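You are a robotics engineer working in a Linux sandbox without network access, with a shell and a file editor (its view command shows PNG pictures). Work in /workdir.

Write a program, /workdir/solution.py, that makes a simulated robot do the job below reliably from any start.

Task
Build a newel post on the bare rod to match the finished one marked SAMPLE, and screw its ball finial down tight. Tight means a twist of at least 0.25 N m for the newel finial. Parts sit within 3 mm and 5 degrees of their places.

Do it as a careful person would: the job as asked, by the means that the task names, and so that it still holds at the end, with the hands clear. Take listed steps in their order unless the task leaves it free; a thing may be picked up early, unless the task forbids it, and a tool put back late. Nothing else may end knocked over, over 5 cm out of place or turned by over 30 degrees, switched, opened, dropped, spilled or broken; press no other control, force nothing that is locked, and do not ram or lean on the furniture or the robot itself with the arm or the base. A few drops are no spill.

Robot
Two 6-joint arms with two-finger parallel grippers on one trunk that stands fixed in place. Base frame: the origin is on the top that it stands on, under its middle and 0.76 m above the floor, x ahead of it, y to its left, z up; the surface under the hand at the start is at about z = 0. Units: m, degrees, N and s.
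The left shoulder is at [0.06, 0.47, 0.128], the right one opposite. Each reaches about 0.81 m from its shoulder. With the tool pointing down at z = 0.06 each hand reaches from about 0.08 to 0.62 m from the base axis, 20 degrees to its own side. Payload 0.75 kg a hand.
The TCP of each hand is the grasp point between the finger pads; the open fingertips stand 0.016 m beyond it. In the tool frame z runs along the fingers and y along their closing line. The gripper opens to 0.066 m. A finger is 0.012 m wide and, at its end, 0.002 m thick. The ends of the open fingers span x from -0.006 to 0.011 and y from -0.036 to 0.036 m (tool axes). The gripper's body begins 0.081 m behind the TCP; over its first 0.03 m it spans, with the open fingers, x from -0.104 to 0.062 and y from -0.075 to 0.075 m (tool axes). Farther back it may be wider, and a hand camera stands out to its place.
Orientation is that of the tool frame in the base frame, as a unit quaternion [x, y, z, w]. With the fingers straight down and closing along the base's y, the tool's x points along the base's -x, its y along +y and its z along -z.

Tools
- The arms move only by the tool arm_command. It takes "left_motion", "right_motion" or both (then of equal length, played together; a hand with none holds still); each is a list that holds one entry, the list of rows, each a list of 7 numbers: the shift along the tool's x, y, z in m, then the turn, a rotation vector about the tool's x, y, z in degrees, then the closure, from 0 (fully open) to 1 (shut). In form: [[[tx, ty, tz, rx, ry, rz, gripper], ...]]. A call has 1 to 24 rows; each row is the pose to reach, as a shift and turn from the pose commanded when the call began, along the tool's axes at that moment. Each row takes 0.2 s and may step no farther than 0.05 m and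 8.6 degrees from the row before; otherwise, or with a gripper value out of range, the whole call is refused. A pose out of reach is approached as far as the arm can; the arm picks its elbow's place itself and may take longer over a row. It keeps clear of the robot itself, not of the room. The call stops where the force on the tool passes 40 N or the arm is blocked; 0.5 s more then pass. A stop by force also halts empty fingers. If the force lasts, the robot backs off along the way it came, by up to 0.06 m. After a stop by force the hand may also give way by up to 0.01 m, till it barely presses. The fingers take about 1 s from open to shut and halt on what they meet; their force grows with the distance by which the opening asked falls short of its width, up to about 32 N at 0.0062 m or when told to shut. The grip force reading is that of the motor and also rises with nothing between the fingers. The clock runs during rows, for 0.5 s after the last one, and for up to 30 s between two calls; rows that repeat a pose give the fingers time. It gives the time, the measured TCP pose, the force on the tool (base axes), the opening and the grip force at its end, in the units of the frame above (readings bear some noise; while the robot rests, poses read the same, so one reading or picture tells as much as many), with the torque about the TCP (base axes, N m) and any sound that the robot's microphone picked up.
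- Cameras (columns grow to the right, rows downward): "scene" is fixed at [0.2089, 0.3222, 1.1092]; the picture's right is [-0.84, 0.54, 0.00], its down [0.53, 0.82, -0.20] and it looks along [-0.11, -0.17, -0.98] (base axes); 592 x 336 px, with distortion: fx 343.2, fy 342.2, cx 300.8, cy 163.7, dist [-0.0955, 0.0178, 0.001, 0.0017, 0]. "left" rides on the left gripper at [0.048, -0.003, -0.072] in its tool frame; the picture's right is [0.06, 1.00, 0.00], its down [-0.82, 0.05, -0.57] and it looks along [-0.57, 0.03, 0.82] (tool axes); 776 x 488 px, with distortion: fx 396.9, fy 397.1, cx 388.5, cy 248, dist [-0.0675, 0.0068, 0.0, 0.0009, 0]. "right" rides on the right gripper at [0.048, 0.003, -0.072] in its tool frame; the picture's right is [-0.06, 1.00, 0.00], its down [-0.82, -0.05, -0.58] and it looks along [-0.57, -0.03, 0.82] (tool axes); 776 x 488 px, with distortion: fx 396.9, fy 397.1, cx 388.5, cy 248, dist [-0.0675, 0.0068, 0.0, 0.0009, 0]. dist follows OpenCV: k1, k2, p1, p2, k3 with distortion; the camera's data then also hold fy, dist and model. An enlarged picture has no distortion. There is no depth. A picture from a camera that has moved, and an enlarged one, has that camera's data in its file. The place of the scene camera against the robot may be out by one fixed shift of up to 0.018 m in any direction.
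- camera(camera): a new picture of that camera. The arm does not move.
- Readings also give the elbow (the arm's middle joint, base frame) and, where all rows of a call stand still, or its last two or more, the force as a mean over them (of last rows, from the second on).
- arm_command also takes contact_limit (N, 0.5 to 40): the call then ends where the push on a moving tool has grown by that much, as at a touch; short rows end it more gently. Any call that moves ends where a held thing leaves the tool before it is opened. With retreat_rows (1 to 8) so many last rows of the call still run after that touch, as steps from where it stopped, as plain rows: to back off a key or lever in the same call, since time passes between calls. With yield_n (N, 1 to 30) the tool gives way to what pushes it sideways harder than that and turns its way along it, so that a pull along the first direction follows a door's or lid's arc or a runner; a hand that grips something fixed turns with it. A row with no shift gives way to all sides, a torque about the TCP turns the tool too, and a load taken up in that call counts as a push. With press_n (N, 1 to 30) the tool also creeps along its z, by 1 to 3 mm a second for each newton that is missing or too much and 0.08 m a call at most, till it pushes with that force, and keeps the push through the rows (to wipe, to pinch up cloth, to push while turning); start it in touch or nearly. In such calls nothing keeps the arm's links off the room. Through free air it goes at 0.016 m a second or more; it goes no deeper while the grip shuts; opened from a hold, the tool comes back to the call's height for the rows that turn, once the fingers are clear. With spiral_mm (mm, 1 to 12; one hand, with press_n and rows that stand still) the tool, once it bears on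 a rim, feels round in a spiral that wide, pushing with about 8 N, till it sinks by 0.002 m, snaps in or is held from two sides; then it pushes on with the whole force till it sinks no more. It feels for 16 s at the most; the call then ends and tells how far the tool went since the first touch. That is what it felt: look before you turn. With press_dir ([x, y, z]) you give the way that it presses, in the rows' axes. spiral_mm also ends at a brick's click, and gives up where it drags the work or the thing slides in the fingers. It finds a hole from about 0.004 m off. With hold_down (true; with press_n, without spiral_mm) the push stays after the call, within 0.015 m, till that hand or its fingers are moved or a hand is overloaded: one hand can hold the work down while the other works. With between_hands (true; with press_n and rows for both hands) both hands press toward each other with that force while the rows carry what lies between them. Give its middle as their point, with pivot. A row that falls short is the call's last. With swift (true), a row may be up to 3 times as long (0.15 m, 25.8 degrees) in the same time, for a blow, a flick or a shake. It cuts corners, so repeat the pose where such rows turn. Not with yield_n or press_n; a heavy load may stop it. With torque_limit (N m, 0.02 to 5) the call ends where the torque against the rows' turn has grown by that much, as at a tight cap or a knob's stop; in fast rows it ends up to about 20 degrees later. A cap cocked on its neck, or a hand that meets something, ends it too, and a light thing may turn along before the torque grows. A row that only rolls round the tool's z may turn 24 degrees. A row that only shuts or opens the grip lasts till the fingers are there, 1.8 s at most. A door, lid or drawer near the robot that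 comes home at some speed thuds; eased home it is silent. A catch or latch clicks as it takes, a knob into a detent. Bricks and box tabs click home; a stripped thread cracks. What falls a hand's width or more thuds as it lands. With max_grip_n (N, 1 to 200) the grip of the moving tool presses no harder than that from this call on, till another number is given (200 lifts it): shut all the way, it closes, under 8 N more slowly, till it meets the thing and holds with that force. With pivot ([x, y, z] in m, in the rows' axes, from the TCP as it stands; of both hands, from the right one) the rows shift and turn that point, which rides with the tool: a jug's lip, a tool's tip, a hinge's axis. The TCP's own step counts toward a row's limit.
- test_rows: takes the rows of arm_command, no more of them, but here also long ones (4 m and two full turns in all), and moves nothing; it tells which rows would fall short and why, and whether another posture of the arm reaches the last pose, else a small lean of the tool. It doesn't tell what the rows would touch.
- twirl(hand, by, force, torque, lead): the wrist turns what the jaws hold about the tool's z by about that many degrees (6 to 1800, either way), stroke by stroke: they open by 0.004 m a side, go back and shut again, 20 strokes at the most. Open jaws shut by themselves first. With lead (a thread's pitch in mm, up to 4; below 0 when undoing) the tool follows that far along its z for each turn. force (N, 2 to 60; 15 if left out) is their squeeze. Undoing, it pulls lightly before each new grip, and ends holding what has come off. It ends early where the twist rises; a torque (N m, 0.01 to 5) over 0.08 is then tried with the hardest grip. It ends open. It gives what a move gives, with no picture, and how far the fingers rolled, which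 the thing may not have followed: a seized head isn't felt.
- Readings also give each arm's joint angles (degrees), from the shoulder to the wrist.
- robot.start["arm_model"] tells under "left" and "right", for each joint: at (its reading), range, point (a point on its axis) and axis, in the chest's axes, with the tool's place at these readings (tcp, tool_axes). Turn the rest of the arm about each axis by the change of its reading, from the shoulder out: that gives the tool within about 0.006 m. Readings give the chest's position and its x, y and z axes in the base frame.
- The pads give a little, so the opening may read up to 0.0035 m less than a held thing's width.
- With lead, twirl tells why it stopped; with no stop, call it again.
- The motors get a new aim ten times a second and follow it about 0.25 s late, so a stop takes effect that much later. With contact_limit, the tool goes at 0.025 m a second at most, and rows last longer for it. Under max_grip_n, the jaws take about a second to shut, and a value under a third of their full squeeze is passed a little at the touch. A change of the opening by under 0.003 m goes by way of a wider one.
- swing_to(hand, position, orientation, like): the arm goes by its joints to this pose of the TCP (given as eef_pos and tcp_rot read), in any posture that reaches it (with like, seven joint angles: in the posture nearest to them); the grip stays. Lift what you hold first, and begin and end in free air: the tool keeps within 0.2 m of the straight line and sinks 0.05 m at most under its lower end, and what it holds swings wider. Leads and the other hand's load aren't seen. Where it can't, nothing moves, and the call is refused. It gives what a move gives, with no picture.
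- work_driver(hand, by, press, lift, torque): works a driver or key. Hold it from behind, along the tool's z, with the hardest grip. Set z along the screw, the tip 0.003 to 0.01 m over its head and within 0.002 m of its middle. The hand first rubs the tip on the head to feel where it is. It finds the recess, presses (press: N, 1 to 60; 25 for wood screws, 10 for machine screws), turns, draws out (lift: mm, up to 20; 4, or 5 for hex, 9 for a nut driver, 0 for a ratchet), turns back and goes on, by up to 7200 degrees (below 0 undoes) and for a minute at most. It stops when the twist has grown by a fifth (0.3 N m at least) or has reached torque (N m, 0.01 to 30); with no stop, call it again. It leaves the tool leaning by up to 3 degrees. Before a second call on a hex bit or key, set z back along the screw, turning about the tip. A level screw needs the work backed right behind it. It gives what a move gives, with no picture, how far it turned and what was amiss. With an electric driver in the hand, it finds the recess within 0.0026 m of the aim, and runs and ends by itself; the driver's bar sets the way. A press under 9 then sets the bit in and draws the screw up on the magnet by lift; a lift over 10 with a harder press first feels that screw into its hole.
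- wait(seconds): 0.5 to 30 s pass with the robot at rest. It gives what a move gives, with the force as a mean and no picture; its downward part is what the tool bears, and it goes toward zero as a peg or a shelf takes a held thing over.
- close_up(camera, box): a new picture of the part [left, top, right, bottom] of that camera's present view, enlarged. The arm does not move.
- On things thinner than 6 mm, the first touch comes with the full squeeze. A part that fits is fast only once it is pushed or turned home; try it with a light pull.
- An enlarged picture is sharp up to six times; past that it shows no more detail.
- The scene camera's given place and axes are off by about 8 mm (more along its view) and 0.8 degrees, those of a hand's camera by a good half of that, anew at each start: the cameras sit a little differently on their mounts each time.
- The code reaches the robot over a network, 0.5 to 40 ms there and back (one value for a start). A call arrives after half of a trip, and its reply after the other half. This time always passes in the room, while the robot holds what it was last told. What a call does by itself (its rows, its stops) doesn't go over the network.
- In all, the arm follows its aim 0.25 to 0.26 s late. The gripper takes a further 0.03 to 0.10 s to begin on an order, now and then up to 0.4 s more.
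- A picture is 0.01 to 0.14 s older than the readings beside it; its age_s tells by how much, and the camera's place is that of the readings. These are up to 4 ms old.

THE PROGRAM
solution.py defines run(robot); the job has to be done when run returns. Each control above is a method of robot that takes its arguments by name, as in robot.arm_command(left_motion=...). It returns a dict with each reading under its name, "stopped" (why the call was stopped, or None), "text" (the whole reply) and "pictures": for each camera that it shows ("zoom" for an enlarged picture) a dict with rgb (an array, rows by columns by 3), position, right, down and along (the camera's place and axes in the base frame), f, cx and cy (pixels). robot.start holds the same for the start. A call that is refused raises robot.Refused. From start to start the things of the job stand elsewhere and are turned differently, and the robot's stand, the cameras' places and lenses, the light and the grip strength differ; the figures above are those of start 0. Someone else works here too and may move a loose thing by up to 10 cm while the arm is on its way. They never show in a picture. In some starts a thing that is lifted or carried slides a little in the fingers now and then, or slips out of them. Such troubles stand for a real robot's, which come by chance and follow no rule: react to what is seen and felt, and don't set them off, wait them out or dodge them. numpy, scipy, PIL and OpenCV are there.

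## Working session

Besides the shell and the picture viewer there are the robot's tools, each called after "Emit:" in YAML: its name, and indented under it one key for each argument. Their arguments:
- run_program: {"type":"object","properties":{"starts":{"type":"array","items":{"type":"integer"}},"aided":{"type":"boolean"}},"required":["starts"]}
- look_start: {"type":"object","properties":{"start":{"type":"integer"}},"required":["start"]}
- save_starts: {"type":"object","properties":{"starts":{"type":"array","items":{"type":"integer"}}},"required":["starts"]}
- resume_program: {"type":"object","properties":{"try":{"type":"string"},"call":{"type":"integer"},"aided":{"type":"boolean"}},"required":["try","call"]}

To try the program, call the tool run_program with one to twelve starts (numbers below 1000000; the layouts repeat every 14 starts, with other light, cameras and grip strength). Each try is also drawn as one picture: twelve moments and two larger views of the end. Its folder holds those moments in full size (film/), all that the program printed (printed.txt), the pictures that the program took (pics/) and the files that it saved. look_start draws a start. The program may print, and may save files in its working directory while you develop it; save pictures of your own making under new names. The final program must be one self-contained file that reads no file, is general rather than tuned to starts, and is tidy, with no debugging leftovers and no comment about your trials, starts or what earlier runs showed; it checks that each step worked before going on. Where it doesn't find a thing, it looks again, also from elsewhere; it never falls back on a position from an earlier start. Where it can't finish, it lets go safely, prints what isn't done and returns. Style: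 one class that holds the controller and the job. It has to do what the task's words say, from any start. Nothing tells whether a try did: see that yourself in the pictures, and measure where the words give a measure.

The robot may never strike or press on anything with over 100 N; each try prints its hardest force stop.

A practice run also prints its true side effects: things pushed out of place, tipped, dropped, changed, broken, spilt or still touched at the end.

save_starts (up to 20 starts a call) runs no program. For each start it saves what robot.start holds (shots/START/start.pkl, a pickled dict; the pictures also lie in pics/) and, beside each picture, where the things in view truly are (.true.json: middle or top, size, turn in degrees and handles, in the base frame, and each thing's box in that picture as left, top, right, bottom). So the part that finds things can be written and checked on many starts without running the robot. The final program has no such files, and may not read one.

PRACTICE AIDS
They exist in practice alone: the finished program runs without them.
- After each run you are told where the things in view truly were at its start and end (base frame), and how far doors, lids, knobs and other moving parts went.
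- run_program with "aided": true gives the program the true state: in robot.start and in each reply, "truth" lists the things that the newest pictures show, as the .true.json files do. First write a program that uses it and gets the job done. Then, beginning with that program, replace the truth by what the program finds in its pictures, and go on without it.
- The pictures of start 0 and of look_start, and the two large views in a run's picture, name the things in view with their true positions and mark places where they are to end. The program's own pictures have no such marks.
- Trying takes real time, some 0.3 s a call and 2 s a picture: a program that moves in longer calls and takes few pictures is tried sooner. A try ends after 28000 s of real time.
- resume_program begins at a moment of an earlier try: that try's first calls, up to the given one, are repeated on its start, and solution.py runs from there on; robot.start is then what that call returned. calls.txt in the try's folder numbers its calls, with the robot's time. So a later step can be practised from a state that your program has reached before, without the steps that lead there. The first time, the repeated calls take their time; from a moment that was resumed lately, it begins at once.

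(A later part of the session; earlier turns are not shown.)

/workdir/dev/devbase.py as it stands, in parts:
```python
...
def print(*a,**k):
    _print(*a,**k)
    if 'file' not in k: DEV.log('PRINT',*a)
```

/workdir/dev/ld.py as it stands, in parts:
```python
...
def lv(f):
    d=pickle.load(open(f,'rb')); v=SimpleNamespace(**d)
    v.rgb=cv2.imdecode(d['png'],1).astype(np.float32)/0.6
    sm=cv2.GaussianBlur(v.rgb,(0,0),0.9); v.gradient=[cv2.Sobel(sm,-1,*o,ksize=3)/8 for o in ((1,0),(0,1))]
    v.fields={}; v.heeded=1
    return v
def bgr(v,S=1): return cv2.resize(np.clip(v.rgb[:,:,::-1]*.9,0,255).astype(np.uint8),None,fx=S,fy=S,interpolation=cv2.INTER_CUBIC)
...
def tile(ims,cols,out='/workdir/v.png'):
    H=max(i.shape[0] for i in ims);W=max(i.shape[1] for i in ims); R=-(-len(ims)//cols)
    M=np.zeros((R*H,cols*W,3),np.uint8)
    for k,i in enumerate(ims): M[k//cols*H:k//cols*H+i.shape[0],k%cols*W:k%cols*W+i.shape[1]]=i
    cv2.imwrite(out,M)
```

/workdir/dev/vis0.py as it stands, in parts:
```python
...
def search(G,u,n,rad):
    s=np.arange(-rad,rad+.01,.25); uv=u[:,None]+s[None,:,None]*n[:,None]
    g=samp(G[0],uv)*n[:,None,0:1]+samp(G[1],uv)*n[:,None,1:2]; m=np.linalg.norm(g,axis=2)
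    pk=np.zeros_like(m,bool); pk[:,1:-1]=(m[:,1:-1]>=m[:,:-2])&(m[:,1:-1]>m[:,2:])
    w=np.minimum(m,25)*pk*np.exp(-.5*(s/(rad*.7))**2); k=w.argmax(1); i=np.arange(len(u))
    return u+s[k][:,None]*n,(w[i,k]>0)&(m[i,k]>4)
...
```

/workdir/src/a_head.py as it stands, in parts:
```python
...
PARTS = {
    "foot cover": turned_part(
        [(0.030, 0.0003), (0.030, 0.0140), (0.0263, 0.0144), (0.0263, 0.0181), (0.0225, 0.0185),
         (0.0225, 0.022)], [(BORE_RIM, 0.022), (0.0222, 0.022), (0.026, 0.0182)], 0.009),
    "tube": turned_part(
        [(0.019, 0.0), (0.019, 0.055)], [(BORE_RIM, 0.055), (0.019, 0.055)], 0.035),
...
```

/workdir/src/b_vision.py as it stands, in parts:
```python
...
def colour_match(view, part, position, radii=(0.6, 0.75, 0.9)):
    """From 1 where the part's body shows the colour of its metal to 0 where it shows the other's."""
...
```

```bash
cd /workdir && sed -n 1,340p src/d_job.py
```

```text
    # ------------------------------------------------------------ finding things

    def find_posts(self):
        """Look over the bench until the sample, known by its label, and the bare rod are found."""
        for arm in self.arms:
            self.rise(arm, CLEAR_HEIGHT)
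        self.rod = self.sample = None
        for (x, y), arm in itertools.product(SEARCH_SPOTS, self.arms):
            spot = np.array([x, arm.side * y, 0])
            view = self.look_down(arm, spot, 0.48, 35, 35)
            label = find_label(view, spot, 0.25)
            for plate in find_plates(view, spot, 0.25):
                if label is not None and np.linalg.norm(plate.position - label) < 0.09:
                    self.sample = plate.position * [1, 1, 0]
                elif self.sample is None or np.linalg.norm(plate.position - self.sample) > 0.12:
                    self.rod = plate.position * [1, 1, 0]
            if self.rod is not None and self.sample is not None:
                return
        raise RuntimeError("the sample and the bare rod weren't both found")

    def find_rod(self, arm, twist):
        """Look from high above for the rod's plate, in case it has been moved."""
        plates = find_plates(self.look_down(arm, self.rod, 0.48, 35, twist), self.rod, 0.15)
        places = [plate.position * [1, 1, 0] for plate in plates if level_distance(plate.position, self.sample) > 0.12]
        if places:
            self.rod = places[0]

    def read_sample(self):
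        """Look at the sample from the side for the order of its parts."""
        arm = self.nearest_arm(self.sample)
        for azimuth in (20, 40, 0, 60):
            view = self.look_across(arm, self.sample, -arm.side * azimuth)
            for plate in find_plates(view, self.sample, 0.12)[:1]:
                order, support = fit_sample(view, plate)
                if support > 0.55:
                    self.order, self.sample = order, plate.position * [1, 1, 0]
                    return
        raise RuntimeError("the order of the sample's parts couldn't be made out")

    def sight_post(self, arm, view, proof):
        """Find the post in a view, where it was or near there. Says whether it is where it was."""
        fit = arm.post and fit_post(view, arm.post.position, turn("z", bearing(arm.post.axes[:, 0])), self.stack, 0.5)
        if not (fit and proof(fit)):
            fit = find_post(view, self.rod, 0.13, self.stack, 0.5, proof)
        if fit is None or np.linalg.norm(fit.position - self.sample) < 0.1:
            return False
        before, arm.post, self.rod = self.rod, fit, fit.position * [1, 1, 0]
        return np.linalg.norm(self.rod - before) < 0.025

    def sight_tip(self, arm, azimuth, lean):
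        """Measure the rod's tip from close to where the hand will be when it threads a part."""
        for change in (0, 25, -25):
            tools = [leaning_tool(azimuth + change + more, lean) for more in fan(10, 60)]
            self.go_to_first(arm, ((self.rod + height * UP - 0.03 * heading(tool_angles(tool)[0]), tool)
                                   for height in (0.28, 0.31) for tool in tools), 0.015)
            if self.sight_post(arm, self.look(arm), is_post):
                return
        raise RuntimeError("the rod's tip isn't to be seen from above")

    def watch_post(self, arm, azimuth):
        """Put the arm where it sees the post from the side, about along this bearing."""
        for change in (0, 20, -20, 40):
            if self.sight_post(arm, self.look_across(arm, self.rod, azimuth + change), is_plate):
                return
            self.find_rod(arm, 35 + change)
        raise RuntimeError("the post isn't to be seen from the side")

    def look_over(self, spot, twist):
        """A view from above of the bench round this spot, with the two posts masked."""
        view = self.look_down(self.nearest_arm(spot), spot * [1, 1, 0], 0.38, 40, twist)
        mask_post(view, self.rod, self.stack)
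        mask_post(view, self.sample, self.order)
        return view

    def find_kit(self):
        """Look over the bench until most of the parts are seen together."""
        side = -np.sign(self.sample[1])
        for sign, (x, y) in itertools.product((side, -side), SEARCH_SPOTS):
            with noting_setback():
                spot = np.array([x, sign * y, 0])
                found = find_parts(self.look_over(spot, 35), dict.fromkeys(self.order, spot), 0.2, [])
                places = [place for strength, place in found.values() if strength > PLAIN]
                if len(places) >= 4:
                    self.last_seen = dict.fromkeys(self.order, np.median(places, axis=0))
                    return
        raise RuntimeError("the parts aren't to be seen on the bench")

    def check_loose(self, view):
        """Forget the parts that aren't where they were, of those that the view takes in."""
        for name, place in list(self.loose.items()):
            part = PARTS[name]
            rim = circle_edges(place + part.grip * UP, part.radius, 12)[:, :3]
            if is_visible(view, project(view, rim)).all() and locate_part(view, part, place)[0] < FAINT:
                del self.loose[name]

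    def survey(self, name):
        """Look for the named part round where it was last, and for the others too. Says whether it was found."""
        wanted = [other for other in self.order if other not in self.stack]
        evidence = dict.fromkeys(self.loose, PLAIN)

        def unsure():
            return [other for other in wanted if other not in self.loose or evidence[other] < PLAIN]

        for count, offset in enumerate(SURVEY_OFFSETS):
            focus = [name] if name in unsure() else unsure() or wanted
            spot = np.mean([self.last_seen[other] for other in focus], axis=0) + offset
            with noting_setback():
                view = self.look_over(spot, 35 + 45 * (count % 2))
                self.check_loose(view)
                centres = {other: self.last_seen[other] for other in unsure()}
                taken = [place for other, place in self.loose.items() if other not in centres]
                for other, (strength, place) in find_parts(view, centres, 0.18 + 0.01 * count, taken).items():
                    if other not in self.loose or strength > evidence[other]:
                        evidence[other], self.loose[other] = strength, place
            if not unsure() or (name in self.loose and count >= 2):
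                self.last_seen.update(self.loose)
                return True
        print(f"The {name} isn't to be seen on the bench.")
        return False

    # ------------------------------------------------------------ making room round the rod

    def draw_plate_out(self):
        """Pull the plate forward by its bare rod, so that the parts pass the foot of the robot's mast."""
        pull, opening = np.array([min(0.11 - self.rod[0], 0.045), 0, 0]), 0.03

        def poses(azimuth):
            tool, back = leaning_tool(azimuth, 55), -0.05 * heading(azimuth)
            return [(self.rod + 0.1 * UP - tool @ PINCH + shift, tool) for shift in (back, 0, pull, pull + back)]

        arm, azimuth = max(itertools.product(self.arms, range(0, 360, 5)),
                           key=lambda way: min(self.room(way[0], pose, opening, "post") for pose in poses(way[1])))
        self.sight_tip(arm, azimuth, 40)
        before, on_rod, pulled, clear = poses(azimuth)
        arm.closure = 1 - opening / FULL_OPENING
        self.travel(arm, *before)
        try:
            self.move(arm, *on_rod, 0.005)
            self.grip(arm, "rod", ROD_RADIUS)
            self.move(arm, *pulled, 0.003, free=False)
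            self.rod = self.rod + pull
        finally:
            self.set_jaws(arm, opening)
            self.move(arm, *clear, 0.008)
            arm.closure = 0.0
            self.rise(arm, 0.27)
        self.sight_tip(arm, azimuth, 40)

    # ------------------------------------------------------------ planning the grip

    def grip_pose(self, name, foot, tool):
        """The TCP's pose that holds a standing part, with the fingertips just off the ground."""
        tips = np.array([[-0.005, 0, 0.016], [0.010, 0, 0.016]]) - PINCH
        height = max(PARTS[name].grip, 0.001 - (tips @ tool[2]).min())
        return foot + height * UP - tool @ PINCH, tool

    def pose_over_rod(self, name, height, azimuth, lean):
        """About the TCP's pose that holds a part at this height on the rod."""
        return self.grip_pose(name, self.rod + (height + 0.008) * UP, leaning_tool(azimuth, lean))

    def opening_for(self, name):
        return min(2 * PARTS[name].radius + 0.016, FULL_OPENING)

    def plan_azimuths(self, arm, name):
        """For each lean of the grip that has room over the rod, the way the fingers then point."""
        def room_at(height, azimuth, lean):
            return self.room(arm, self.pose_over_rod(name, height, azimuth, lean), self.opening_for(name), "post")

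        favourite = bearing(self.rod - arm.shoulder) - arm.side * 55
        heights = np.linspace(top_of(self.stack), ROD_TOP + HOVER, 5)
        merits = {azimuth: min(0.015, *(room_at(height, azimuth, THREADING_LEAN) for height in heights))
                  - 0.0001 * abs(azimuth - favourite) for azimuth in favourite + np.array(fan(5, 150))}
        ranked = [azimuth for azimuth in sorted(merits, key=merits.get, reverse=True)
                  if merits[azimuth] > max(merits.values()) - 0.008]
        choices = {lean: [azimuth for azimuth in ranked if room_at(heights[-1], azimuth, lean) > 0.008]
                   for lean in (THREADING_LEAN, 40, 35, 30, 25, 15, 5)}
        return {lean: azimuths[0] for lean, azimuths in choices.items() if azimuths}

    def plan_grip(self, arm, name, failed):
        """The tool's axes for picking a part up, and the fingers' azimuth at the rod.

        A grip is the better the more room it has, the more it is like the one at the rod and unlike failed ones.
        """
        plans = []
        for lean, azimuth in self.plan_azimuths(arm, name).items():
            over_rod = inverse_kinematics(arm, *self.pose_over_rod(name, ROD_TOP + HOVER, azimuth, lean))
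            for way in range(0, 360, 5):
                point, tool = self.grip_pose(name, self.loose[name], leaning_tool(way, lean))
                room = self.room(arm, (point, tool), self.opening_for(name), name)
                if room > 0.002 and all(self.room(arm, (point + z * UP, tool), but=name) > 0.015 for z in (0.1, 0.2)):
                    effort = np.abs(inverse_kinematics(arm, point, tool) - over_rod)[3:].max()
                    repeats = sum(np.linalg.norm(to_rotvec(tool.T @ other)) < 15 for other in failed)
                    merit = min(room, 0.014) - 0.00002 * effort + 0.00012 * lean - 0.004 * repeats
                    plans.append((merit, tool, azimuth))
        if not plans:
            del self.loose[name]
            raise RuntimeError(f"there is no room to take hold of the {name}")
        return max(plans, key=lambda plan: plan[0])[1:]

    # ------------------------------------------------------------ picking a part up

    def approach(self, arm, name, tool):
        """Come down on a part with open jaws, looking again on the way.

        Only the closest views tell by the part's size whether it stands on the board or on the bench.
        """
        part = PARTS[name]
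        arm.closure = 1 - self.opening_for(name) / FULL_OPENING
        self.travel(arm, *self.grip_pose(name, self.loose[name] + 0.16 * UP, tool))
        for height, step, search in APPROACH:
            place = self.loose[name]
            point, _ = self.grip_pose(name, place + height * UP, tool)
            self.move(arm, point, tool, step, **({"contact_limit": 20} if height < 0.1 else {}))
            if self.pose(arm)[0][2] > point[2] + 0.005 + 0.1 * height:
                raise RuntimeError(f"the hand met something on its way down to the {name}")
            view = self.look(arm)
            fit = fit_standing(view, part, place, search)
            if fit.support < 0.45 or colour_match(view, part, fit.position) < 0.5:
                del self.loose[name]
                raise RuntimeError(f"the {name} isn't where it was")
            close = place[2] + height < BOARD_TOP + 0.01
            self.loose[name] = fit.position if close else on_floor(view, part, fit.position, place[2])
            grip = self.grip_pose(name, self.loose[name], tool)
            if self.room(arm, grip, but=name, margin=1.0) < -0.002:
                raise RuntimeError(f"the {name} stands too close to something for this grip")
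            if height == 0 and np.linalg.norm(grip[0] - point) < 0.007:
                break
        self.settle(arm, *grip, 0.0015)

    def pick(self, arm, name, tool):
        """Take hold of a part and lift it."""
        part = PARTS[name]
        self.approach(arm, name, tool)
        width = self.grip(arm, name, part.radius)
        foot = fit_part(self.look(arm), part, self.loose.pop(name), 0.004, 0.004).position
        arm.held = SimpleNamespace(name=name, width=width, home=(foot, tool_angles(tool)[0]), threaded=False)
        self.hold_at(arm, foot, np.eye(3))
        self.doubt_sag(arm, 0.1)
        self.rise(arm, foot[2] + 0.18)

    def held_pose(self, arm):
        tcp, tool = self.pose(arm)
        return tcp + tool @ arm.held.position, tool @ arm.held.axes

    def hold_at(self, arm, foot, axes):
        """Take note that the held part has this pose now."""
        tcp, tool = self.pose(arm)
        arm.held.position, arm.held.axes = tool.T @ (foot - tcp), tool.T @ axes

    def carrying_pose(self, arm, foot, azimuth):
        """The TCP's pose that puts the held part upright with its foot at this point."""
        axis = arm.held.axes[:, 2]
        across = unit(np.array([0.0, 1.0, 0.0]) - axis * axis[1])
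        tool = turn("z", azimuth) @ np.stack([np.cross(axis, across), -across, axis])
        return foot - tool @ arm.held.position, tool

    # ------------------------------------------------------------ putting it on the rod

    def watch_tip(self, watcher, view, search):
        """Measure the rod's tip in an enlarged view from the side."""
        tip = fit_tip(view, watcher.post.tip, self.stack, search)
        if tip.support < 0.3:
            raise RuntimeError("the top of the post isn't where it was")
        watcher.post.tip = tip.position

    def see_held(self, arm):
        """Check with the hand's own camera whether the held part has slid in the fingers.

        The jaws keep its waist in the middle, so a crown that has moved toward one of them tells of a tilt.
        """
        part, (foot, axes) = PARTS[arm.held.name], self.held_pose(arm)
        crown = foot + part.crown * axes[:, 2]
        fit = fit_crown(self.look(arm), part, crown)
        if fit.support < 0.4:
            raise RuntimeError(f"the {arm.held.name} has turned in the fingers")
        if np.linalg.norm((fit.position - crown) * [1, 1, 0.25]) > 0.001:
            jaws, lever = self.pose(arm)[1][:, 1], part.crown - part.grip
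            tilt = np.degrees((fit.position - crown) @ jaws * lever / (lever**2 + 0.008**2))
            axes = from_rotvec(tilt * np.cross(UP, jaws)) @ axes
            self.hold_at(arm, fit.position - part.crown * axes[:, 2], axes)

    def watch_held(self, arm, tip_shows=True):
        """Have the other hand's camera measure the held part against the rod's tip. Says whether it could."""
        self.see_held(arm)
        watcher, part = self.other(arm), PARTS[arm.held.name]
        foot, axes = self.held_pose(arm)
        view = self.look_closely(watcher, watcher.backdrop.box)
        if tip_shows:
            self.watch_tip(watcher, view, 0.003)
        ignore_backdrop(view, watcher.backdrop)
        expected = watcher.post.tip + foot - arm.post.tip
        fit = fit_from_side(view, part, expected, axes, 0.0045, 12)
        if fit.support < 0.35:
            return False
        toward, *seen = side_axes(view, expected)
        tool = self.pose(arm)[1]
        tilted = from_rotvec(to_rotvec(fit.axes @ axes.T) @ toward * (tool[:, 1] @ toward) * tool[:, 1]) @ axes
        swing = (axes - tilted) @ (part.crown * UP)
        self.hold_at(arm, foot + swing, tilted)
        forward = np.stack([heading(tool_angles(tool)[0]), UP], 1)
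        error = forward @ np.linalg.solve(seen @ forward, seen @ (fit.position - expected - swing))
        arm.post.tip = arm.post.tip - error
        return True

    def sight_for_threading(self, arm, azimuth, lean):
        """Have both hands find the rod's tip: the other one from the side, where it stays, and this one from above."""
        watcher, planned = self.other(arm), self.rod
        self.watch_post(watcher, azimuth + arm.side * 90)
        watcher.backdrop = self.look_closely(watcher, self.box_around(watcher, watcher.post.tip + 0.02 * UP))
        self.watch_tip(watcher, watcher.backdrop, 0.012)
        self.sight_tip(arm, azimuth, lean)
        if max(level_distance(watcher.post.position, place) for place in (planned, arm.post.position)) > 0.025:
            raise RuntimeError("the plate isn't where it was")

    def bring_over_rod(self, arm, azimuth):
        """Carry the held part to just over the rod, under the eyes of the other hand."""
        watcher, before = self.other(arm), self.other(arm).post
        self.travel(arm, *self.carrying_pose(arm, arm.post.tip + HOVER * UP, azimuth))
        if (not self.sight_post(watcher, self.look(watcher), is_plate)
                or np.linalg.norm(watcher.post.position - before.position) > 0.012):
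            raise RuntimeError("the plate isn't where it was")
        watcher.post = before
        self.move(arm, *self.carrying_pose(arm, arm.post.tip + 0.025 * UP, azimuth), 0.005)
        self.watch_held(arm)

    def thread(self, arm, azimuth):
        """Feel the held part onto the rod's tip."""
        def over_tip(height):
            return self.carrying_pose(arm, arm.post.tip + nudge * heading(azimuth + 90) + height * UP, azimuth)

        is_finial = arm.held.name == FINIAL
        entry, pushes = (0.0015, (0.008, 0.012)) if is_finial else (0.008, (0.013, 0.02))
        for nudge in (0, 0.002, -0.002, 0.004, -0.004):
            self.move(arm, *over_tip(0.012), 0.005)
            self.watch_held(arm)
            self.settle(arm, *over_tip(0.005))
            for push in pushes:
                self.move(arm, *over_tip(-push), 0.002, free=False)
                seen = self.watch_held(arm, tip_shows=False)
                foot, axes = self.held_pose(arm)
```

```bash
cd /workdir && sed -n 340,700p src/d_job.py; cat src/z_tail.py
```

```text
                foot, axes = self.held_pose(arm)
                depth = arm.post.tip[2] - foot[2]
                in_line = level_distance(arm.post.tip, foot) < 0.006 and axes[2, 2] > np.cos(np.radians(7))
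                if in_line and depth > entry and (seen or not is_finial):
                    arm.held.threaded, arm.post.tip = True, foot + depth * UP
                    return
                if not in_line or depth < entry - 0.006:
                    break
            self.move(arm, self.pose(arm)[0] + (depth + 0.016) * UP, self.pose(arm)[1], 0.005)
        raise RuntimeError(f"the {arm.held.name} didn't go onto the rod")

    def on_rod(self, arm, height):
        """The point on the rod at this height over the bench."""
        return arm.post.tip + (height - ROD_TOP) * UP

    def slide_down(self, arm, height, azimuth):
        """Take the threaded part down to this height, making up for what the hand trails by."""
        start, trail = self.held_pose(arm)[0][2] - self.on_rod(arm, 0)[2], 0.0
        for level in np.linspace(start, height, int(abs(start - height) / 0.035) + 2)[1:]:
            self.move(arm, *self.carrying_pose(arm, self.on_rod(arm, level - trail), azimuth), 0.005, free=False)
            trail += self.held_pose(arm)[0][2] - self.on_rod(arm, level)[2]
            if trail > 0.018:
                raise RuntimeError(f"the {arm.held.name} stuck on the rod")

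    def pivot_held(self, arm, lean):
        """With the part on the rod and the grip eased, lean the fingers further about their pads.

        The pads drag the part along until it binds on the rod, so they go a little past the mark and come back.
        """
        tcp, tool = self.pose(arm)
        foot, _ = self.held_pose(arm)
        azimuth, start = tool_angles(tool)
        pads = foot + UP * np.clip((tcp + tool @ PINCH - foot)[2], 0, PARTS[arm.held.name].height)
        pinch = tool.T @ (pads - tcp)
        self.set_jaws(arm, 0, 5)
        angles = np.linspace(start, lean + 3, int(abs(lean + 3 - start) / 1.5) + 2)[1:]
        tools = [leaning_tool(azimuth, angle) for angle in angles]
        self.follow(arm, [(pads - axes @ pinch, axes) for axes in tools], free=False)
        self.set_jaws(arm, 0)
        self.move(arm, pads - leaning_tool(azimuth, lean) @ pinch, leaning_tool(azimuth, lean), free=False)
        self.hold_at(arm, foot, np.eye(3))

    def lower(self, arm, azimuth):
        """Take the threaded part down to its seat, with the fingers leaning so that the rod passes the hand."""
        seat = top_of(self.stack)
        point, tool = self.carrying_pose(arm, self.on_rod(arm, seat), azimuth)
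        if gap_to_posts(HAND_BODY @ tool.T + point, [(*arm.post.tip[:2], ROD_RADIUS, arm.post.tip[2], 0.0)]) < 0.005:
            self.slide_down(arm, ROD_TOP - PARTS[arm.held.name].height - 0.008, azimuth)
            self.pivot_held(arm, THREADING_LEAN + 1)
        self.slide_down(arm, seat, azimuth)

    def free_hand(self, arm):
        """Let go of what the hand holds, on the rod or else where it came from, and back away."""
        held = arm.held
        if held and not held.threaded:
            point, tool = self.carrying_pose(arm, *held.home)
            self.rise(arm, point[2] + 0.16)
            self.travel(arm, point + 0.16 * UP, tool)
            self.move(arm, point + 0.02 * UP, tool, 0.015)
            self.move(arm, point, tool, 0.003, free=False)
            self.loose[held.name] = held.home[0]
        self.set_jaws(arm, self.opening_for(held.name) if held else FULL_OPENING)
        arm.held = None
        self.doubt_sag(arm, 0.1)
        point, tool = self.pose(arm)
        if held and held.threaded:
            self.move(arm, point - 0.06 * tool[:, 2], tool, 0.008)
        arm.closure = 0.0
        self.rise(arm, 0.27)

    def height_on_rod(self, watcher, name):
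        """How far the part sits above its seat, as seen from the side; None if it isn't there."""
        part, below = PARTS[name], (top_of(self.stack) - ROD_TOP) * UP
        view = self.look_closely(watcher, self.box_around(watcher, watcher.post.tip + below + 0.01 * UP))
        if name == FINIAL:
            self.watch_tip(watcher, view, 0.012)
            seat = watcher.post.tip + below
        else:
            seat = watcher.post.position + top_of(self.stack) * watcher.post.axes[:, 2]
        fit = fit_from_side(view, part, seat + 0.005 * UP, np.eye(3), 0.01, 0)
        if fit.support < 0.45 or colour_match(view, part, fit.position) < 0.5:
            return None
        return fit.position[2] - seat[2]

    def gap_under(self, watcher, name, azimuth, widest):
        """The gap between the part and its seat; None if no view from the side shows it that far down the rod."""
        for change in (0, 25, -25):
            self.watch_post(watcher, azimuth + change)
            height = self.height_on_rod(watcher, name)
            if height is not None and height < widest:
                return height
        return None

    def is_fitted(self, watcher, name, azimuth):
        """Whether the part rests on its seat, or the finial on the rod's tip."""
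        return self.gap_under(watcher, name, azimuth, FINIAL_GAP if name == FINIAL else 0.004) is not None

    def take_to_rod(self, name, failed):
        """Make one attempt to put the part on the rod. Says whether it is there."""
        for arm in self.arms:
            if arm.held:
                self.free_hand(arm)
        if not self.stack and np.linalg.norm(self.rod) < MAST_CLEARANCE:
            with noting_setback():
                self.draw_plate_out()
        if not self.survey(name):
            watcher = self.nearest_arm(self.sample)
            return self.is_fitted(watcher, name, watcher.side * 50)
        arm = self.nearest_arm(self.loose[name])
        self.make_way(arm, self.rod)
        tool, azimuth = self.plan_grip(arm, name, failed)
        self.sight_for_threading(arm, azimuth, tool_angles(tool)[1])
        carried = False
        with noting_setback():
            self.pick(arm, name, tool)
            self.bring_over_rod(arm, azimuth)
            carried = True
            self.thread(arm, azimuth)
            if name != FINIAL:
                self.lower(arm, azimuth)
        self.free_hand(arm)
        if name in self.loose:
            failed.append(tool)
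            return False
        return carried and self.is_fitted(self.other(arm), name, azimuth + arm.side * 90)

    def put_on(self, name):
        """Put the next part on the rod, starting over whenever something goes amiss."""
        failed = []
        for _ in range(ATTEMPTS):
            with noting_setback():
                if self.take_to_rod(name, failed):
                    return
        raise RuntimeError(f"the {name} couldn't be put on the rod")

    # ------------------------------------------------------------ screwing the finial down

    def turning_pose(self, azimuth, lean, back=0.0):
        """The TCP's pose with the finial's ball between the pads, or so far back from there."""
        tool = leaning_tool(azimuth, lean)
        return self.loose[FINIAL] + PARTS[FINIAL].grip * UP - (BALL_DEPTH + back) * tool[:, 2], tool

    def longest_stroke(self, arm, lean):
        """The first and the last azimuth of the longest turn about the ball that has room."""
        strokes, first, before = [(0, 0)], None, None
        for azimuth in range(360, -360, -10):
            point, tool = self.turning_pose(azimuth, lean)
            q = inverse_kinematics(arm, point, tool)
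            if min(self.room(arm, (point + rise * UP, tool), but=FINIAL) for rise in (-0.012, 0.01)) < 0.012:
                first = None
                continue
            if first is None or np.abs(q - before).max() > 40:
                first = azimuth
            before = q
            if first - azimuth <= 300:
                strokes.append((first, azimuth))
        return max(strokes, key=lambda stroke: stroke[0] - stroke[1])

    def plan_strokes(self, failed):
        """The arm, the lean and the stroke for turning the finial, with a way for the hand to come and go."""
        plans = []
        for arm, lean in itertools.product(self.arms, fan(10, 40)):
            self.loose[FINIAL] = arm.post.position + FINIAL_START * UP
            first, last = self.longest_stroke(arm, lean)
            ways = ((azimuth, lean + more) for more in fan(10, 30) for azimuth in range(last, first + 1, 10))
            way_in = next((way for way in ways if self.room(arm, self.turning_pose(*way, 0.06)) > 0.012), None)
            if first - last >= 40 and way_in:
                plans.append(SimpleNamespace(arm=arm, lean=lean, first=first, last=last, way_in=way_in))
        if not plans:
            raise RuntimeError("there is no room to turn the finial")
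        return max(plans, key=lambda plan: plan.first - plan.last - 3 * abs(plan.lean)
                   - 80 * failed.count((plan.arm.hand, plan.lean)))

    def see_ball(self, arm, search):
        """Measure with the hand's own camera where the finial is."""
        fit = fit_part(self.look(arm), PARTS[FINIAL], self.loose[FINIAL], search, 0.004)
        if fit.support < 0.4:
            raise RuntimeError("the finial isn't to be seen between the fingers")
        self.loose[FINIAL] = fit.position

    def reach_ball(self, plan):
        """Put the open fingers round the ball, looking again on the way."""
        azimuth, lean = plan.way_in
        self.travel(plan.arm, *self.turning_pose(azimuth, lean, 0.06))
        for search, back in ((0.02, 0.03), (0.006, 0.012), (0.004, 0.0)):
            self.see_ball(plan.arm, search)
            self.move(plan.arm, *self.turning_pose(azimuth, lean if back > 0.02 else plan.lean, back), 0.008)

    def leave_ball(self, plan):
        """Let go of the ball, and go back the way the hand came."""
        self.set_jaws(plan.arm, FULL_OPENING)
        self.sweep(plan, plan.way_in[0], 24)
        self.move(plan.arm, *self.turning_pose(*plan.way_in, 0.06), 0.008)

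    def sweep(self, plan, end, step, press=None, **options):
        """Turn the hand about the ball to this azimuth. A hand that grips follows the thread and presses down."""
        start = plan.last + (tool_angles(self.pose(plan.arm)[1])[0] - plan.last + 30) % 360 - 30
        path = []
        for azimuth in np.linspace(start, end, int(abs(end - start) / step) + 2)[1:]:
            point, tool = self.turning_pose(azimuth, plan.lean)
            sink = 0 if press is None else press + THREAD_PITCH * (start - azimuth) / 360
            path.append((point - sink * UP, tool))
        return self.follow(plan.arm, path, free=press is None, swift=step > 8, **options)

    def centre_on_ball(self, plan, azimuth):
        """Go back with open jaws for a new grip. Gives the twist that the joints' friction alone shows."""
        self.sweep(plan, min(azimuth + 6, plan.first), 24)
        self.see_ball(plan.arm, 0.003)
        self.sweep(plan, azimuth, 2)
        idle = self.twist(plan)
        self.settle(plan.arm, *self.turning_pose(azimuth, plan.lean), 0.0015)
        return idle

    def twist(self, plan):
        """The torque against screwing down, as the wrist's last joint bears it."""
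        axis = self.pose(plan.arm)[1][:, 2]
        return self.reading(plan.arm, "moment") @ axis / axis[2]

    def run_down(self, plan, gap, force):
        """Turn the finial with a light grip, stroke by stroke, until it meets its seat.

        A limit on the torque counts from the start of a call. So near the seat a stroke is slow and takes
        one call, with a grip that doesn't slip before that limit is reached.
        """
        seat, left, turned = self.loose[FINIAL][2] - gap, gap, 0
        while turned < 3600:
            self.centre_on_ball(plan, plan.first)
            left = min(left, self.loose[FINIAL][2] - seat)
            if gap - left < THREAD_PITCH * turned / 720 - 0.002:
                raise RuntimeError("the finial doesn't go down the thread")
            near = left < 0.003
            end = max(plan.last, plan.first - 130) if near else plan.last
            self.grip(plan.arm, "ball", PARTS[FINIAL].radius, force + 8 * near)
            resisted = self.sweep(plan, end, 6 if near else 24, 0.002, torque_limit=0.15)
            if resisted and not near:
                self.sweep(plan, plan.first, 6, 0.002)
            self.set_jaws(plan.arm, 0.06)
            if resisted and near:
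                return
            turned += plan.first - end
        raise RuntimeError("the finial didn't meet its seat")

    def wring(self, plan):
        """With a firm grip, turn on in small steps until the twist is well over the one asked for.

        The hand presses down the while, which keeps the plate from turning on the bench.
        """
        idle, twists = self.centre_on_ball(plan, plan.first - 6), [0.0]
        self.grip(plan.arm, "ball", PARTS[FINIAL].radius)
        for azimuth in range(plan.first - 10, max(plan.last, plan.first - 90), -4):
            self.sweep(plan, azimuth, 2, min(0.004 + 0.001 * len(twists), 0.012))
            twists.append(self.twist(plan) - idle)
            if min(twists[-2:]) > 1.5 * TIGHT_TORQUE:
                return twists[-1]
        raise RuntimeError(f"the finial's twist rose to only {max(twists):.2f} N m")

    def tighten(self, failed):
        """Screw the finial down from wherever it is on the thread, and give the twist that it took."""
        self.loose[FINIAL] = self.rod + FINIAL_START * UP
        for arm in sorted(self.arms, key=lambda arm: np.linalg.norm(self.pose(arm)[0] - self.loose[FINIAL])):
            self.watch_post(arm, arm.side * 50)
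        plan, force = self.plan_strokes(failed), 8 + 4 * len(failed)
        failed.append((plan.arm.hand, plan.lean))
        watcher = self.other(plan.arm)
        gap = self.gap_under(watcher, FINIAL, watcher.side * 50, FINIAL_GAP)
        if gap is None:
            raise RuntimeError("the finial isn't to be seen on the rod")
        self.loose[FINIAL] = plan.arm.post.position + (top_of(self.stack) + gap) * UP
        self.reach_ball(plan)
        try:
            self.run_down(plan, gap, force)
            twist = self.wring(plan)
        finally:
            self.leave_ball(plan)
        self.park(plan.arm)
        if self.gap_under(watcher, FINIAL, watcher.side * 50, 0.0015) is None:
            raise RuntimeError("the finial is tight on the thread but not down on its seat")
        return twist

    def fit_finial(self):
        """Put the finial on and screw it down, starting over whenever something goes amiss."""
        self.put_on(FINIAL)
        failed = []
        for _ in range(ATTEMPTS):
            with noting_setback():
                return self.tighten(failed)
            with noting_setback():
                watcher, nearer = sorted(self.arms, key=lambda arm: -np.linalg.norm(self.pose(arm)[0] - self.rod))
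                self.rise(nearer, CLEAR_HEIGHT)
                if not self.is_fitted(watcher, FINIAL, watcher.side * 50):
                    del self.loose[FINIAL]
                    self.put_on(FINIAL)
        raise RuntimeError("the finial couldn't be screwed down tight")

    # ------------------------------------------------------------ the job

    def prepare(self):
        """Get to know the bench and the arms' errors, starting over whenever something goes amiss."""
        for _ in range(ATTEMPTS):
            with noting_setback():
                self.find_posts()
                self.calibrate()
                self.read_sample()
                self.find_kit()
                return
        raise RuntimeError("the things for the job weren't all found")

    def build(self):
        """Do the job, and give the twist that the finial took."""
        self.prepare()
        for name in self.order[:-1]:
            self.put_on(name)
            self.stack.append(name)
        return self.fit_finial()

    def run(self):
        """Build the post, tell how it went, and take the hands clear."""
        try:
            twist = self.build()
            print(f"The post is built, and its finial is screwed down with {twist:.2f} N m.")
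        except RuntimeError as trouble:
            missing = ", ".join(name for name in self.order if name not in self.stack)
            print(f"Giving up: {trouble}. Not done: {missing}.")
        for arm in self.arms:
            try:
                if arm.held:
                    self.free_hand(arm)
                self.park(arm)
            except RuntimeError as trouble:
                print(f"The {arm.hand} arm stays where it is: {trouble}.")


def run(robot):
    NewelBuilder(robot).run()
```

```bash
cd /workdir && cat runs/036_start234/printed.txt | head -20; ls runs/036_start234 | head -30; grep -n -i "collar\|setback" runs/036_start234/dev.log | cut -c1-200 | head -50
```

```text
Setback: the collar isn't where it was.
Setback: the collar isn't where it was.
The post is built, and its finial is screwed down with 0.52 N m.
real 1274
args_004_find_posts_find_label.pkl
args_004_find_posts_find_plates.pkl
args_006_find_posts_find_label.pkl
args_006_find_posts_find_plates.pkl
args_009_calibrate_fit_post.pkl
args_011_calibrate_fit_post.pkl
args_015_calibrate_fit_post.pkl
args_017_calibrate_fit_post.pkl
args_019_calibrate_fit_post.pkl
args_023_calibrate_fit_post.pkl
args_026_read_sample_find_plates.pkl
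args_026_read_sample_fit_sample.pkl
args_032_watch_post_fit_post.pkl
args_033__fit_tip.pkl
args_035_sight_tip_fit_post.pkl
args_039_pick-approach_fit_standing.pkl
args_041_pick-approach_fit_standing.pkl
args_043_pick-approach_fit_standing.pkl
args_045_pick-approach_fit_standing.pkl
args_052_bring_over_rod_fit_post.pkl
args_054_bring_over_rod-watch_held-watch_held_fit_crown.pkl
args_055_bring_over_rod-watch_held-watch_held_fit_from_side.pkl
args_055_bring_over_rod-watch_held-watch_held_fit_tip.pkl
args_057_thread-watch_held-watch_held_fit_crown.pkl
args_058_thread-watch_held-watch_held_fit_from_side.pkl
args_058_thread-watch_held-watch_held_fit_tip.pkl
args_062_thread-watch_held-watch_held_fit_crown.pkl
args_063_thread-watch_held-watch_held_fit_from_side.pkl
args_079_is_fitted-watch_post_fit_post.pkl
args_080_is_fitted-height_on_rod-height_on_rod_fit_from_side.pkl
34:30 LOOSE {'foot cover': ([100, 137, 15], 7), 'tube': ([158, 301, 15], 5), 'collar': ([28, 293, 15], 5), 'urn': ([163, 217, 15], 4), 'bead': ([80, 231, 15], 5), 'neck ring': ([21, 172, 15], 5), 'fin
93:82 LOOSE {'tube': ([158, 301, 15], 5), 'collar': ([28, 293, 15], 5), 'urn': ([163, 217, 15], 4), 'bead': ([80, 231, 15], 5), 'neck ring': ([21, 172, 15], 5), 'finial': ([178, 133, 15], 5)}
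143:125 ===== collar real 396
145:127 LOOSE {'collar': ([28, 293, 15], 5), 'urn': ([163, 217, 15], 4), 'bead': ([80, 231, 15], 5), 'neck ring': ([21, 172, 15], 5), 'finial': ([178, 133, 15], 5)}
146:127 PLAN collar rod az -135 grip 25 40 room 16.1
160:140 PRINT Setback: the collar isn't where it was.
165:145 LOOSE {'urn': ([163, 217, 15], 4), 'bead': ([80, 231, 15], 5), 'neck ring': ([21, 172, 15], 5), 'finial': ([178, 133, 15], 5), 'collar': ([29, 293, 15], 5)}
166:145 PLAN collar rod az -135 grip 25 40 room 15.4
178:156 PRINT Setback: the collar isn't where it was.
183:161 LOOSE {'urn': ([163, 217, 15], 4), 'bead': ([80, 231, 15], 5), 'neck ring': ([21, 172, 15], 5), 'finial': ([178, 133, 15], 5), 'collar': ([29, 293, 15], 5)}
184:161 PLAN collar rod az -135 grip 25 40 room 15.6
236:208 HEIGHT collar -0.7
588:502 TRUTH ('foot cover', [0.145, -0.025, 0.021], 0, 143.0) ('tube', [0.145, -0.025, 0.059], 0, -92.0) ('collar', [0.145, -0.025, 0.095], 0, 113.0) ('urn', [0.144, -0.025, 0.133], 0, -111.0) ('bead
```

```bash
cd /workdir && cat runs/036_start238/printed.txt | head -20; grep -n -i "collar\|setback\|reach" runs/036_start238/dev.log | cut -c1-220 | head -40; sed -n 275,345p src/b_vision.py | head -5; grep -n "def brassiness" -A12 src/b_vision.py
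```

```text
Setback: the collar isn't where it was.
Setback: the left arm was stopped: a pose was out of reach.
The post is built, and its finial is screwed down with 0.51 N m.
real 1198
34:30 LOOSE {'foot cover': ([91, 125, 15], 5), 'tube': ([161, 284, 15], 6), 'collar': ([31, 284, 15], 7), 'urn': ([161, 199, 15], 5), 'bead': ([79, 219, 15], 7), 'neck ring': ([17, 163, 15], 6), 'finial': ([171, 114, 15]
95:84 LOOSE {'tube': ([161, 284, 15], 6), 'collar': ([31, 284, 15], 7), 'urn': ([161, 199, 15], 5), 'bead': ([79, 219, 15], 7), 'neck ring': ([17, 163, 15], 6), 'finial': ([171, 114, 15], 5)}
145:127 ===== collar real 392
147:129 LOOSE {'collar': ([31, 284, 15], 7), 'urn': ([161, 199, 15], 5), 'bead': ([79, 219, 15], 7), 'neck ring': ([17, 163, 15], 6), 'finial': ([171, 114, 15], 5)}
148:129 PLAN collar rod az -135 grip 25 40 room 14.1
158:139 MOVED collar [0.026, 0.279, 0.023] -> [0.065, 0.284, 0.023] tilt 0 yaw -91.0
161:140 PRINT Setback: the collar isn't where it was.
162:141 MOVED collar [0.067, 0.284, 0.023] -> [0.088, 0.287, 0.023] tilt 0 yaw -90.0
167:145 LOOSE {'urn': ([161, 199, 15], 5), 'bead': ([79, 219, 15], 7), 'neck ring': ([17, 163, 15], 6), 'finial': ([171, 114, 15], 5), 'collar': ([96, 292, 15], 9)}
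168:145 PLAN collar rod az -135 grip -155 40 room 17.0
181:158 pick>approach l t 285.5 p [ 99.2 293.5  37.6] az -155 lean 40.2 F [1.2, -1.7, 5.1] Mz -0.15 w 65.6 0.0 {'contact_limit': 20} left hand out of reach, approached as far as the arm can: row 5 (row 5: the arm would m
182:158 PRINT Setback: the left arm was stopped: a pose was out of reach.
186:162 LOOSE {'urn': ([161, 199, 15], 5), 'bead': ([79, 219, 15], 7), 'neck ring': ([17, 163, 15], 6), 'finial': ([171, 114, 15], 5), 'collar': ([93, 290, 15], 6)}
187:162 PLAN collar rod az -135 grip -155 25 room 13.5
238:208 HEIGHT collar -1.1
444:381 tighten>tighten>reach_ball>travel r t 568.4 p [182.  -69.6 358.8] az -133 lean -8.1 F [-3.7, -14.7, -13.9] Mz 0.07 w 66.1 0.1  
445:382 tighten>tighten>reach_ball>travel r t 570.1 p [139.3 -23.  331.9] az -159 lean -9.8 F [-0.4, -18.5, -13.0] Mz 0.14 w 66.1 0.1  
447:384 tighten>tighten>reach_ball r t 571.9 p [141.6 -18.7 302.5] az -160 lean -9.6 F [1.1, 22.4, 12.0] Mz -0.06 w 66.1 0.0  
449:386 tighten>tighten>reach_ball r t 573.5 p [149.3 -17.5 289. ] az -160 lean -0.5 F [-3.9, -19.5, -12.8] Mz -0.02 w 66.1 0.2  
451:388 tighten>tighten>reach_ball r t 574.8 p [149.8 -17.6 274.5] az -160 lean 0.4 F [2.9, 21.7, 11.7] Mz -0.04 w 66.1 0.0  
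570:486 TRUTH ('foot cover', [0.147, -0.024, 0.021], 0, 138.0) ('tube', [0.147, -0.024, 0.059], 0, -101.0) ('collar', [0.147, -0.023, 0.095], 0, -76.0) ('urn', [0.147, -0.024, 0.133], 0, -121.0) ('bead', [0.147, -0.024, 

def fit_standing(view, part, guess, search):
    """Fit a part that stands on the board or, if the picture clearly says so, on the bench."""
    board, bench = (fit_part(view, part, on_floor(view, part, guess, floor), search, 0.003) for floor in (BOARD_TOP, 0))
    return bench if bench.support > board.support + 0.1 else board
63:def brassiness(rgb):
64-    """1 for the deep yellow of brass, 0 for steel and wood."""
65-    red, green, blue = np.moveaxis(rgb, -1, 0)
66-    return np.clip(((np.minimum(red, 1.3 * green) - blue) / (red + green + blue + 30) - 0.21) / 0.06, 0, 1)
67-
68-
69-def edge_field(rgb, blur):
70-    """The picture's edges as vectors of length up to 1, whatever their contrast.
71-
72-    A vector points at twice the angle of the edge's normal, so that it doesn't matter which
73-    side of the edge is the brighter.
74-    """
75-    def doubled_slope(width):
```

```bash
cd /workdir && cat dev/ld.py | head -50; ls runs/036_start234 | grep -E "^(args|view)_1[2-7]" | head -50; sed -n 143,190p runs/036_start234/dev.log | cut -c1-200
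```

```text
import sys,glob,pickle
exec(open('/workdir/src/a_head.py').read()+open('/workdir/src/b_vision.py').read())
np.set_printoptions(precision=1,suppress=True,linewidth=170)
def lv(f):
    d=pickle.load(open(f,'rb')); v=SimpleNamespace(**d)
    v.rgb=cv2.imdecode(d['png'],1).astype(np.float32)/0.6
    sm=cv2.GaussianBlur(v.rgb,(0,0),0.9); v.gradient=[cv2.Sobel(sm,-1,*o,ksize=3)/8 for o in ((1,0),(0,1))]
    v.fields={}; v.heeded=1
    return v
def bgr(v,S=1): return cv2.resize(np.clip(v.rgb[:,:,::-1]*.9,0,255).astype(np.uint8),None,fx=S,fy=S,interpolation=cv2.INTER_CUBIC)
def draw(im,view,edges,fit=None,S=1):
    u=project(view,edges[:,:3])
    for i,a in enumerate(u):
        c=(0,255,0) if fit is None or len(fit.confirmed)!=len(u) or fit.confirmed[i] else ((0,0,255) if fit.visible[i] else (255,0,0))
        cv2.circle(im,(int((a[0]+.5)*S),int((a[1]+.5)*S)),1,c,-1)
def tile(ims,cols,out='/workdir/v.png'):
    H=max(i.shape[0] for i in ims);W=max(i.shape[1] for i in ims); R=-(-len(ims)//cols)
    M=np.zeros((R*H,cols*W,3),np.uint8)
    for k,i in enumerate(ims): M[k//cols*H:k//cols*H+i.shape[0],k%cols*W:k%cols*W+i.shape[1]]=i
    cv2.imwrite(out,M)
args_124_is_fitted-watch_post_fit_post.pkl
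args_125_is_fitted-height_on_rod-height_on_rod_fit_from_side.pkl
args_129_watch_post_fit_post.pkl
args_130__fit_tip.pkl
args_132_sight_tip_fit_post.pkl
args_136_pick-approach_fit_standing.pkl
args_138_pick-approach_fit_standing.pkl
args_140_pick-approach_fit_standing.pkl
args_147_watch_post_fit_post.pkl
args_148__fit_tip.pkl
args_150_sight_tip_fit_post.pkl
args_154_pick-approach_fit_standing.pkl
args_156_pick-approach_fit_standing.pkl
args_163_watch_post_fit_post.pkl
args_164__fit_tip.pkl
args_166_sight_tip_fit_post.pkl
args_170_pick-approach_fit_standing.pkl
args_172_pick-approach_fit_standing.pkl
args_174_pick-approach_fit_standing.pkl
args_176_pick-approach_fit_standing.pkl
view_124_is_fitted-watch_post.pkl
view_125_is_fitted-height_on_rod-height_on_rod.pkl
view_127_survey-survey.pkl
view_129_watch_post.pkl
view_130_.pkl
view_132_sight_tip.pkl
view_136_pick-approach.pkl
view_138_pick-approach.pkl
view_140_pick-approach.pkl
view_145_survey-survey.pkl
view_147_watch_post.pkl
view_148_.pkl
view_150_sight_tip.pkl
view_154_pick-approach.pkl
view_156_pick-approach.pkl
view_161_survey-survey.pkl
view_163_watch_post.pkl
view_164_.pkl
view_166_sight_tip.pkl
view_170_pick-approach.pkl
view_172_pick-approach.pkl
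view_174_pick-approach.pkl
view_176_pick-approach.pkl
view_179_pick.pkl
125 ===== collar real 396
126 survey>survey>travel l t 236.5 p [106.8 222.5 297.4] az -118 lean 40.7 F [6.3, -6.9, 5.6] Mz -0.05 w 65.9 0.1  
127 LOOSE {'collar': ([28, 293, 15], 5), 'urn': ([163, 217, 15], 4), 'bead': ([80, 231, 15], 5), 'neck ring': ([21, 172, 15], 5), 'finial': ([178, 133, 15], 5)}
127 PLAN collar rod az -135 grip 25 40 room 16.1
128 watch_post>travel r t 239.3 p [ 297.3 -181.2  220.3] az -45 lean -33.9 F [2.1, 1.0, 5.3] Mz 0.13 w 66.1 0.0  
129 fit_post [144.5 -21.5  -2.1] tip [147.3 -23.3 234.8] yaw 82.6 0.87 rod 0.66 plate 0.98
130 fit_tip [-0.4 -0.1  1.9] 0.72
131 sight_tip>travel l t 243.4 p [167.8  -2.2 271.7] az -135 lean 39.5 F [-7.5, 13.7, -7.1] Mz 0.16 w 65.9 0.0  
132 fit_post [148.2 -22.7  -0. ] tip [148.2 -22.9 237. ] yaw 82.5 0.88 rod 0.85 plate 0.89
133 pick>approach>travel l t 249.7 p [ 48.7 235.6 219.5] az 84 lean 16.1 F [0.0, -11.9, 3.2] Mz 0.03 w 65.9 0.1  
134 pick>approach>travel l t 252.8 p [ 20.5 291.1 189.3] az 26 lean 40.5 F [0.0, -1.3, 3.5] Mz -0.03 w 65.9 0.1  
135 pick>approach l t 253.8 p [ 21.8 291.2 130.3] az 25 lean 40.8 F [-1.8, -0.6, 4.5] Mz -0.01 w 65.9 0.0  
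136 fit_standing [ 24.7 289.6   8.5] 0.87 col 0.6
137 pick>approach l t 257.2 p [ 18.9 286.   76.4] az 25 lean 40.1 F [-1.0, -1.6, 5.6] Mz 0.1 w 65.9 0.2 {'contact_limit': 20} 
138 fit_standing [ 25.1 290.1  12.4] 0.78 col 0.5
139 pick>approach l t 259.3 p [ 19.3 285.9  51.3] az 25 lean 40.2 F [-0.7, -1.5, 6.1] Mz 0.07 w 65.9 0.1 {'contact_limit': 20} 
140 fit_standing [ 24.9 290.4  12.7] 0.96 col 0.5
140 PRINT Setback: the collar isn't where it was.
141 free_hand>set_jaws l t 261.4 p [ 19.5 286.2  50.8] az 25 lean 40.3 F [-1.1, -0.2, 5.1] Mz 0.08 w 65.9 0.0 {'max_grip_n': 200} 
142 free_hand>rise l t 264.1 p [ 18.5 290.5 271.8] az 25 lean 39.6 F [-0.6, -2.0, -6.7] Mz -0.1 w 65.9 0.0  
143 survey>survey>travel l t 269.5 p [ 42.2 308.2 284.4] az -157 lean 32.2 F [3.8, -6.2, 7.7] Mz -0.14 w 65.9 0.0  
144 survey>survey>travel l t 270.6 p [ 47.4 299.3 296.7] az -136 lean 39.7 F [3.8, -3.8, 7.1] Mz -0.17 w 65.9 0.1  
145 LOOSE {'urn': ([163, 217, 15], 4), 'bead': ([80, 231, 15], 5), 'neck ring': ([21, 172, 15], 5), 'finial': ([178, 133, 15], 5), 'collar': ([29, 293, 15], 5)}
145 PLAN collar rod az -135 grip 25 40 room 15.4
146 watch_post>travel r t 274.4 p [ 299.7 -181.1  220.4] az -45 lean -34.0 F [-12.2, -6.3, -5.6] Mz -0.2 w 66.1 0.0  
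147 fit_post [145.1 -21.4  -1.8] tip [147.5 -23.4 235.2] yaw 82.5 0.86 rod 0.66 plate 0.99
148 fit_tip [-0.2  0.1  1.6] 0.70
149 sight_tip>travel l t 278.9 p [172.   -2.3 273. ] az -135 lean 39.4 F [-5.9, 14.1, -7.0] Mz -0.23 w 65.9 0.1  
150 fit_post [147.9 -22.8  -0.2] tip [148.2 -22.8 236.8] yaw 82.4 0.90 rod 0.87 plate 0.92
151 pick>approach>travel l t 284.8 p [ 51.  237.6 218.3] az 84 lean 16.1 F [-0.8, -11.8, 2.5] Mz 0.0 w 65.9 0.0  
152 pick>approach>travel l t 288.1 p [ 22.8 291.8 188.3] az 25 lean 40.6 F [-0.3, -0.5, 3.8] Mz -0.03 w 65.9 0.0  
153 pick>approach l t 289.1 p [ 21.2 289.1 131. ] az 25 lean 40.4 F [-0.3, -0.4, 5.2] Mz -0.03 w 65.9 0.1  
154 fit_standing [ 24.8 289.5   8.9] 0.85 col 0.7
155 pick>approach l t 292.5 p [ 17.2 286.7  76.2] az 25 lean 39.5 F [-0.6, -2.4, 7.1] Mz 0.11 w 65.9 0.2 {'contact_limit': 20} 
156 fit_standing [ 25.  290.1  12.2] 0.81 col 0.4
156 PRINT Setback: the collar isn't where it was.
157 free_hand>set_jaws l t 294.4 p [ 17.4 287.   75.8] az 25 lean 39.6 F [-0.8, -1.3, 5.0] Mz 0.06 w 65.9 0.1 {'max_grip_n': 200} 
158 free_hand>rise l t 296.9 p [ 16.8 288.8 269.8] az 25 lean 38.9 F [-1.0, -2.0, -6.3] Mz -0.05 w 65.9 0.1  
159 survey>survey>travel l t 302.3 p [ 41.6 308.3 284.1] az -157 lean 32.3 F [3.4, -5.4, 6.2] Mz -0.17 w 65.9 0.1  
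160 survey>survey>travel l t 303.6 p [ 46.8 299.9 297.3] az -135 lean 39.9 F [3.7, -4.2, 6.9] Mz -0.19 w 65.9 0.1  
161 LOOSE {'urn': ([163, 217, 15], 4), 'bead': ([80, 231, 15], 5), 'neck ring': ([21, 172, 15], 5), 'finial': ([178, 133, 15], 5), 'collar': ([29, 293, 15], 5)}
161 PLAN collar rod az -135 grip 25 40 room 15.6
162 watch_post>travel r t 307.3 p [ 300.  -182.4  220. ] az -45 lean -34.1 F [12.7, 8.7, 4.0] Mz 0.12 w 66.1 0.0  
163 fit_post [145.1 -21.4  -2.1] tip [147.4 -23.1 234.9] yaw 82.5 0.88 rod 0.70 plate 0.98
164 fit_tip [-0.2 -0.   1.9] 0.70
165 sight_tip>travel l t 311.8 p [171.8   0.3 273.6] az -135 lean 39.3 F [-5.9, 12.6, -6.1] Mz -0.23 w 65.9 0.1  
166 fit_post [148.2 -22.3  -0.1] tip [148.5 -22.4 236.9] yaw 82.4 0.91 rod 0.87 plate 0.93
167 pick>approach>travel l t 317.7 p [ 10.2 263.  206.3] az 54 lean 24.7 F [-3.8, -10.9, 2.8] Mz -0.02 w 65.9 0.1  
```

```bash
cd /workdir && cat > /tmp/t1.py <<'E'
exec(open('/workdir/dev/ld.py').read())
ims=[]
for n in (136,138,140,156):
    v=lv(glob.glob(f'/workdir/runs/036_start234/view_{n}_*.pkl')[0])
    p=np.array([.025,.290,.0125]); part=PARTS['collar']
    im=bgr(v)
    print(n,[round(float(colour_match(v,part,p,(r,))),2) for r in (.4,.5,.6,.75,.9,1.0,1.1)])
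    ims.append(im)
tile(ims,2)
E
python3 /tmp/t1.py
# distribution of colour figure for accepted fits in recent dev runs
python3 - <<'E'
import glob,re,collections
rows=collections.defaultdict(list)
for f in sorted(glob.glob('/workdir/runs/03[2-6]_*/dev.log')):
    part=None
    for l in open(f):
        m=re.search(r'===== (.*) real',l)
        if m: part=m.group(1)
        m=re.search(r'fit_standing \[.*\] ([\d.]+) col ([\d.]+)',l)
        if m: rows[part].append((float(m.group(1)),float(m.group(2)),f.split('/')[3],l.split()[0]))
for k,v in rows.items():
    print(k,len(v),[x for x in v if x[1]<0.8 or x[0]<.55])
E
```

```text
136 [0.0, 0.0, 0.06, 0.62, 0.8, 0.11, 0.0]
138 [0.0, 0.0, 0.0, 0.55, 0.59, 0.85, 0.0]
140 [0.0, 0.0, 0.0, 0.52, 0.92, 1.0, 0.0]
156 [0.0, 0.0, 0.0, 0.47, 0.46, 0.83, 0.0]
foot cover 162 [(0.21, 1.0, '036_start235', '42')]
tube 180 [(0.33, 1.0, '036_start236', '94'), (0.36, 1.0, '036_start241', '117')]
collar 174 [(0.8, 0.7, '032_start202', '141'), (0.22, 0.5, '032_start217', '138'), (0.8, 0.5, '034_start218', '184'), (0.88, 0.7, '034_start218', '198'), (0.82, 0.6, '034_start218', '200'), (0.98, 0.7, '034_start219', '180'), (0.78, 0.7, '035_start225', '141'), (0.84, 0.7, '035_start229', '139'), (0.87, 0.6, '036_start234', '136'), (0.78, 0.5, '036_start234', '138'), (0.96, 0.5, '036_start234', '140'), (0.85, 0.7, '036_start234', '154'), (0.81, 0.4, '036_start234', '156'), (0.88, 0.7, '036_start234', '170'), (0.78, 0.6, '036_start234', '172'), (0.96, 0.5, '036_start234', '174'), (0.85, 0.7, '036_start237', '152'), (0.93, 0.6, '036_start237', '154'), (0.2, 0.2, '036_start238', '140'), (0.83, 0.7, '036_start239', '142'), (0.77, 0.6, '036_start239', '144')]
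urn 164 []
bead 168 [(0.35, 0.0, '032_start211', '229'), (0.36, 0.0, '035_start225', '234')]
neck ring 162 [(0.2, 1.0, '035_start230', '271')]
finial 160 []
```

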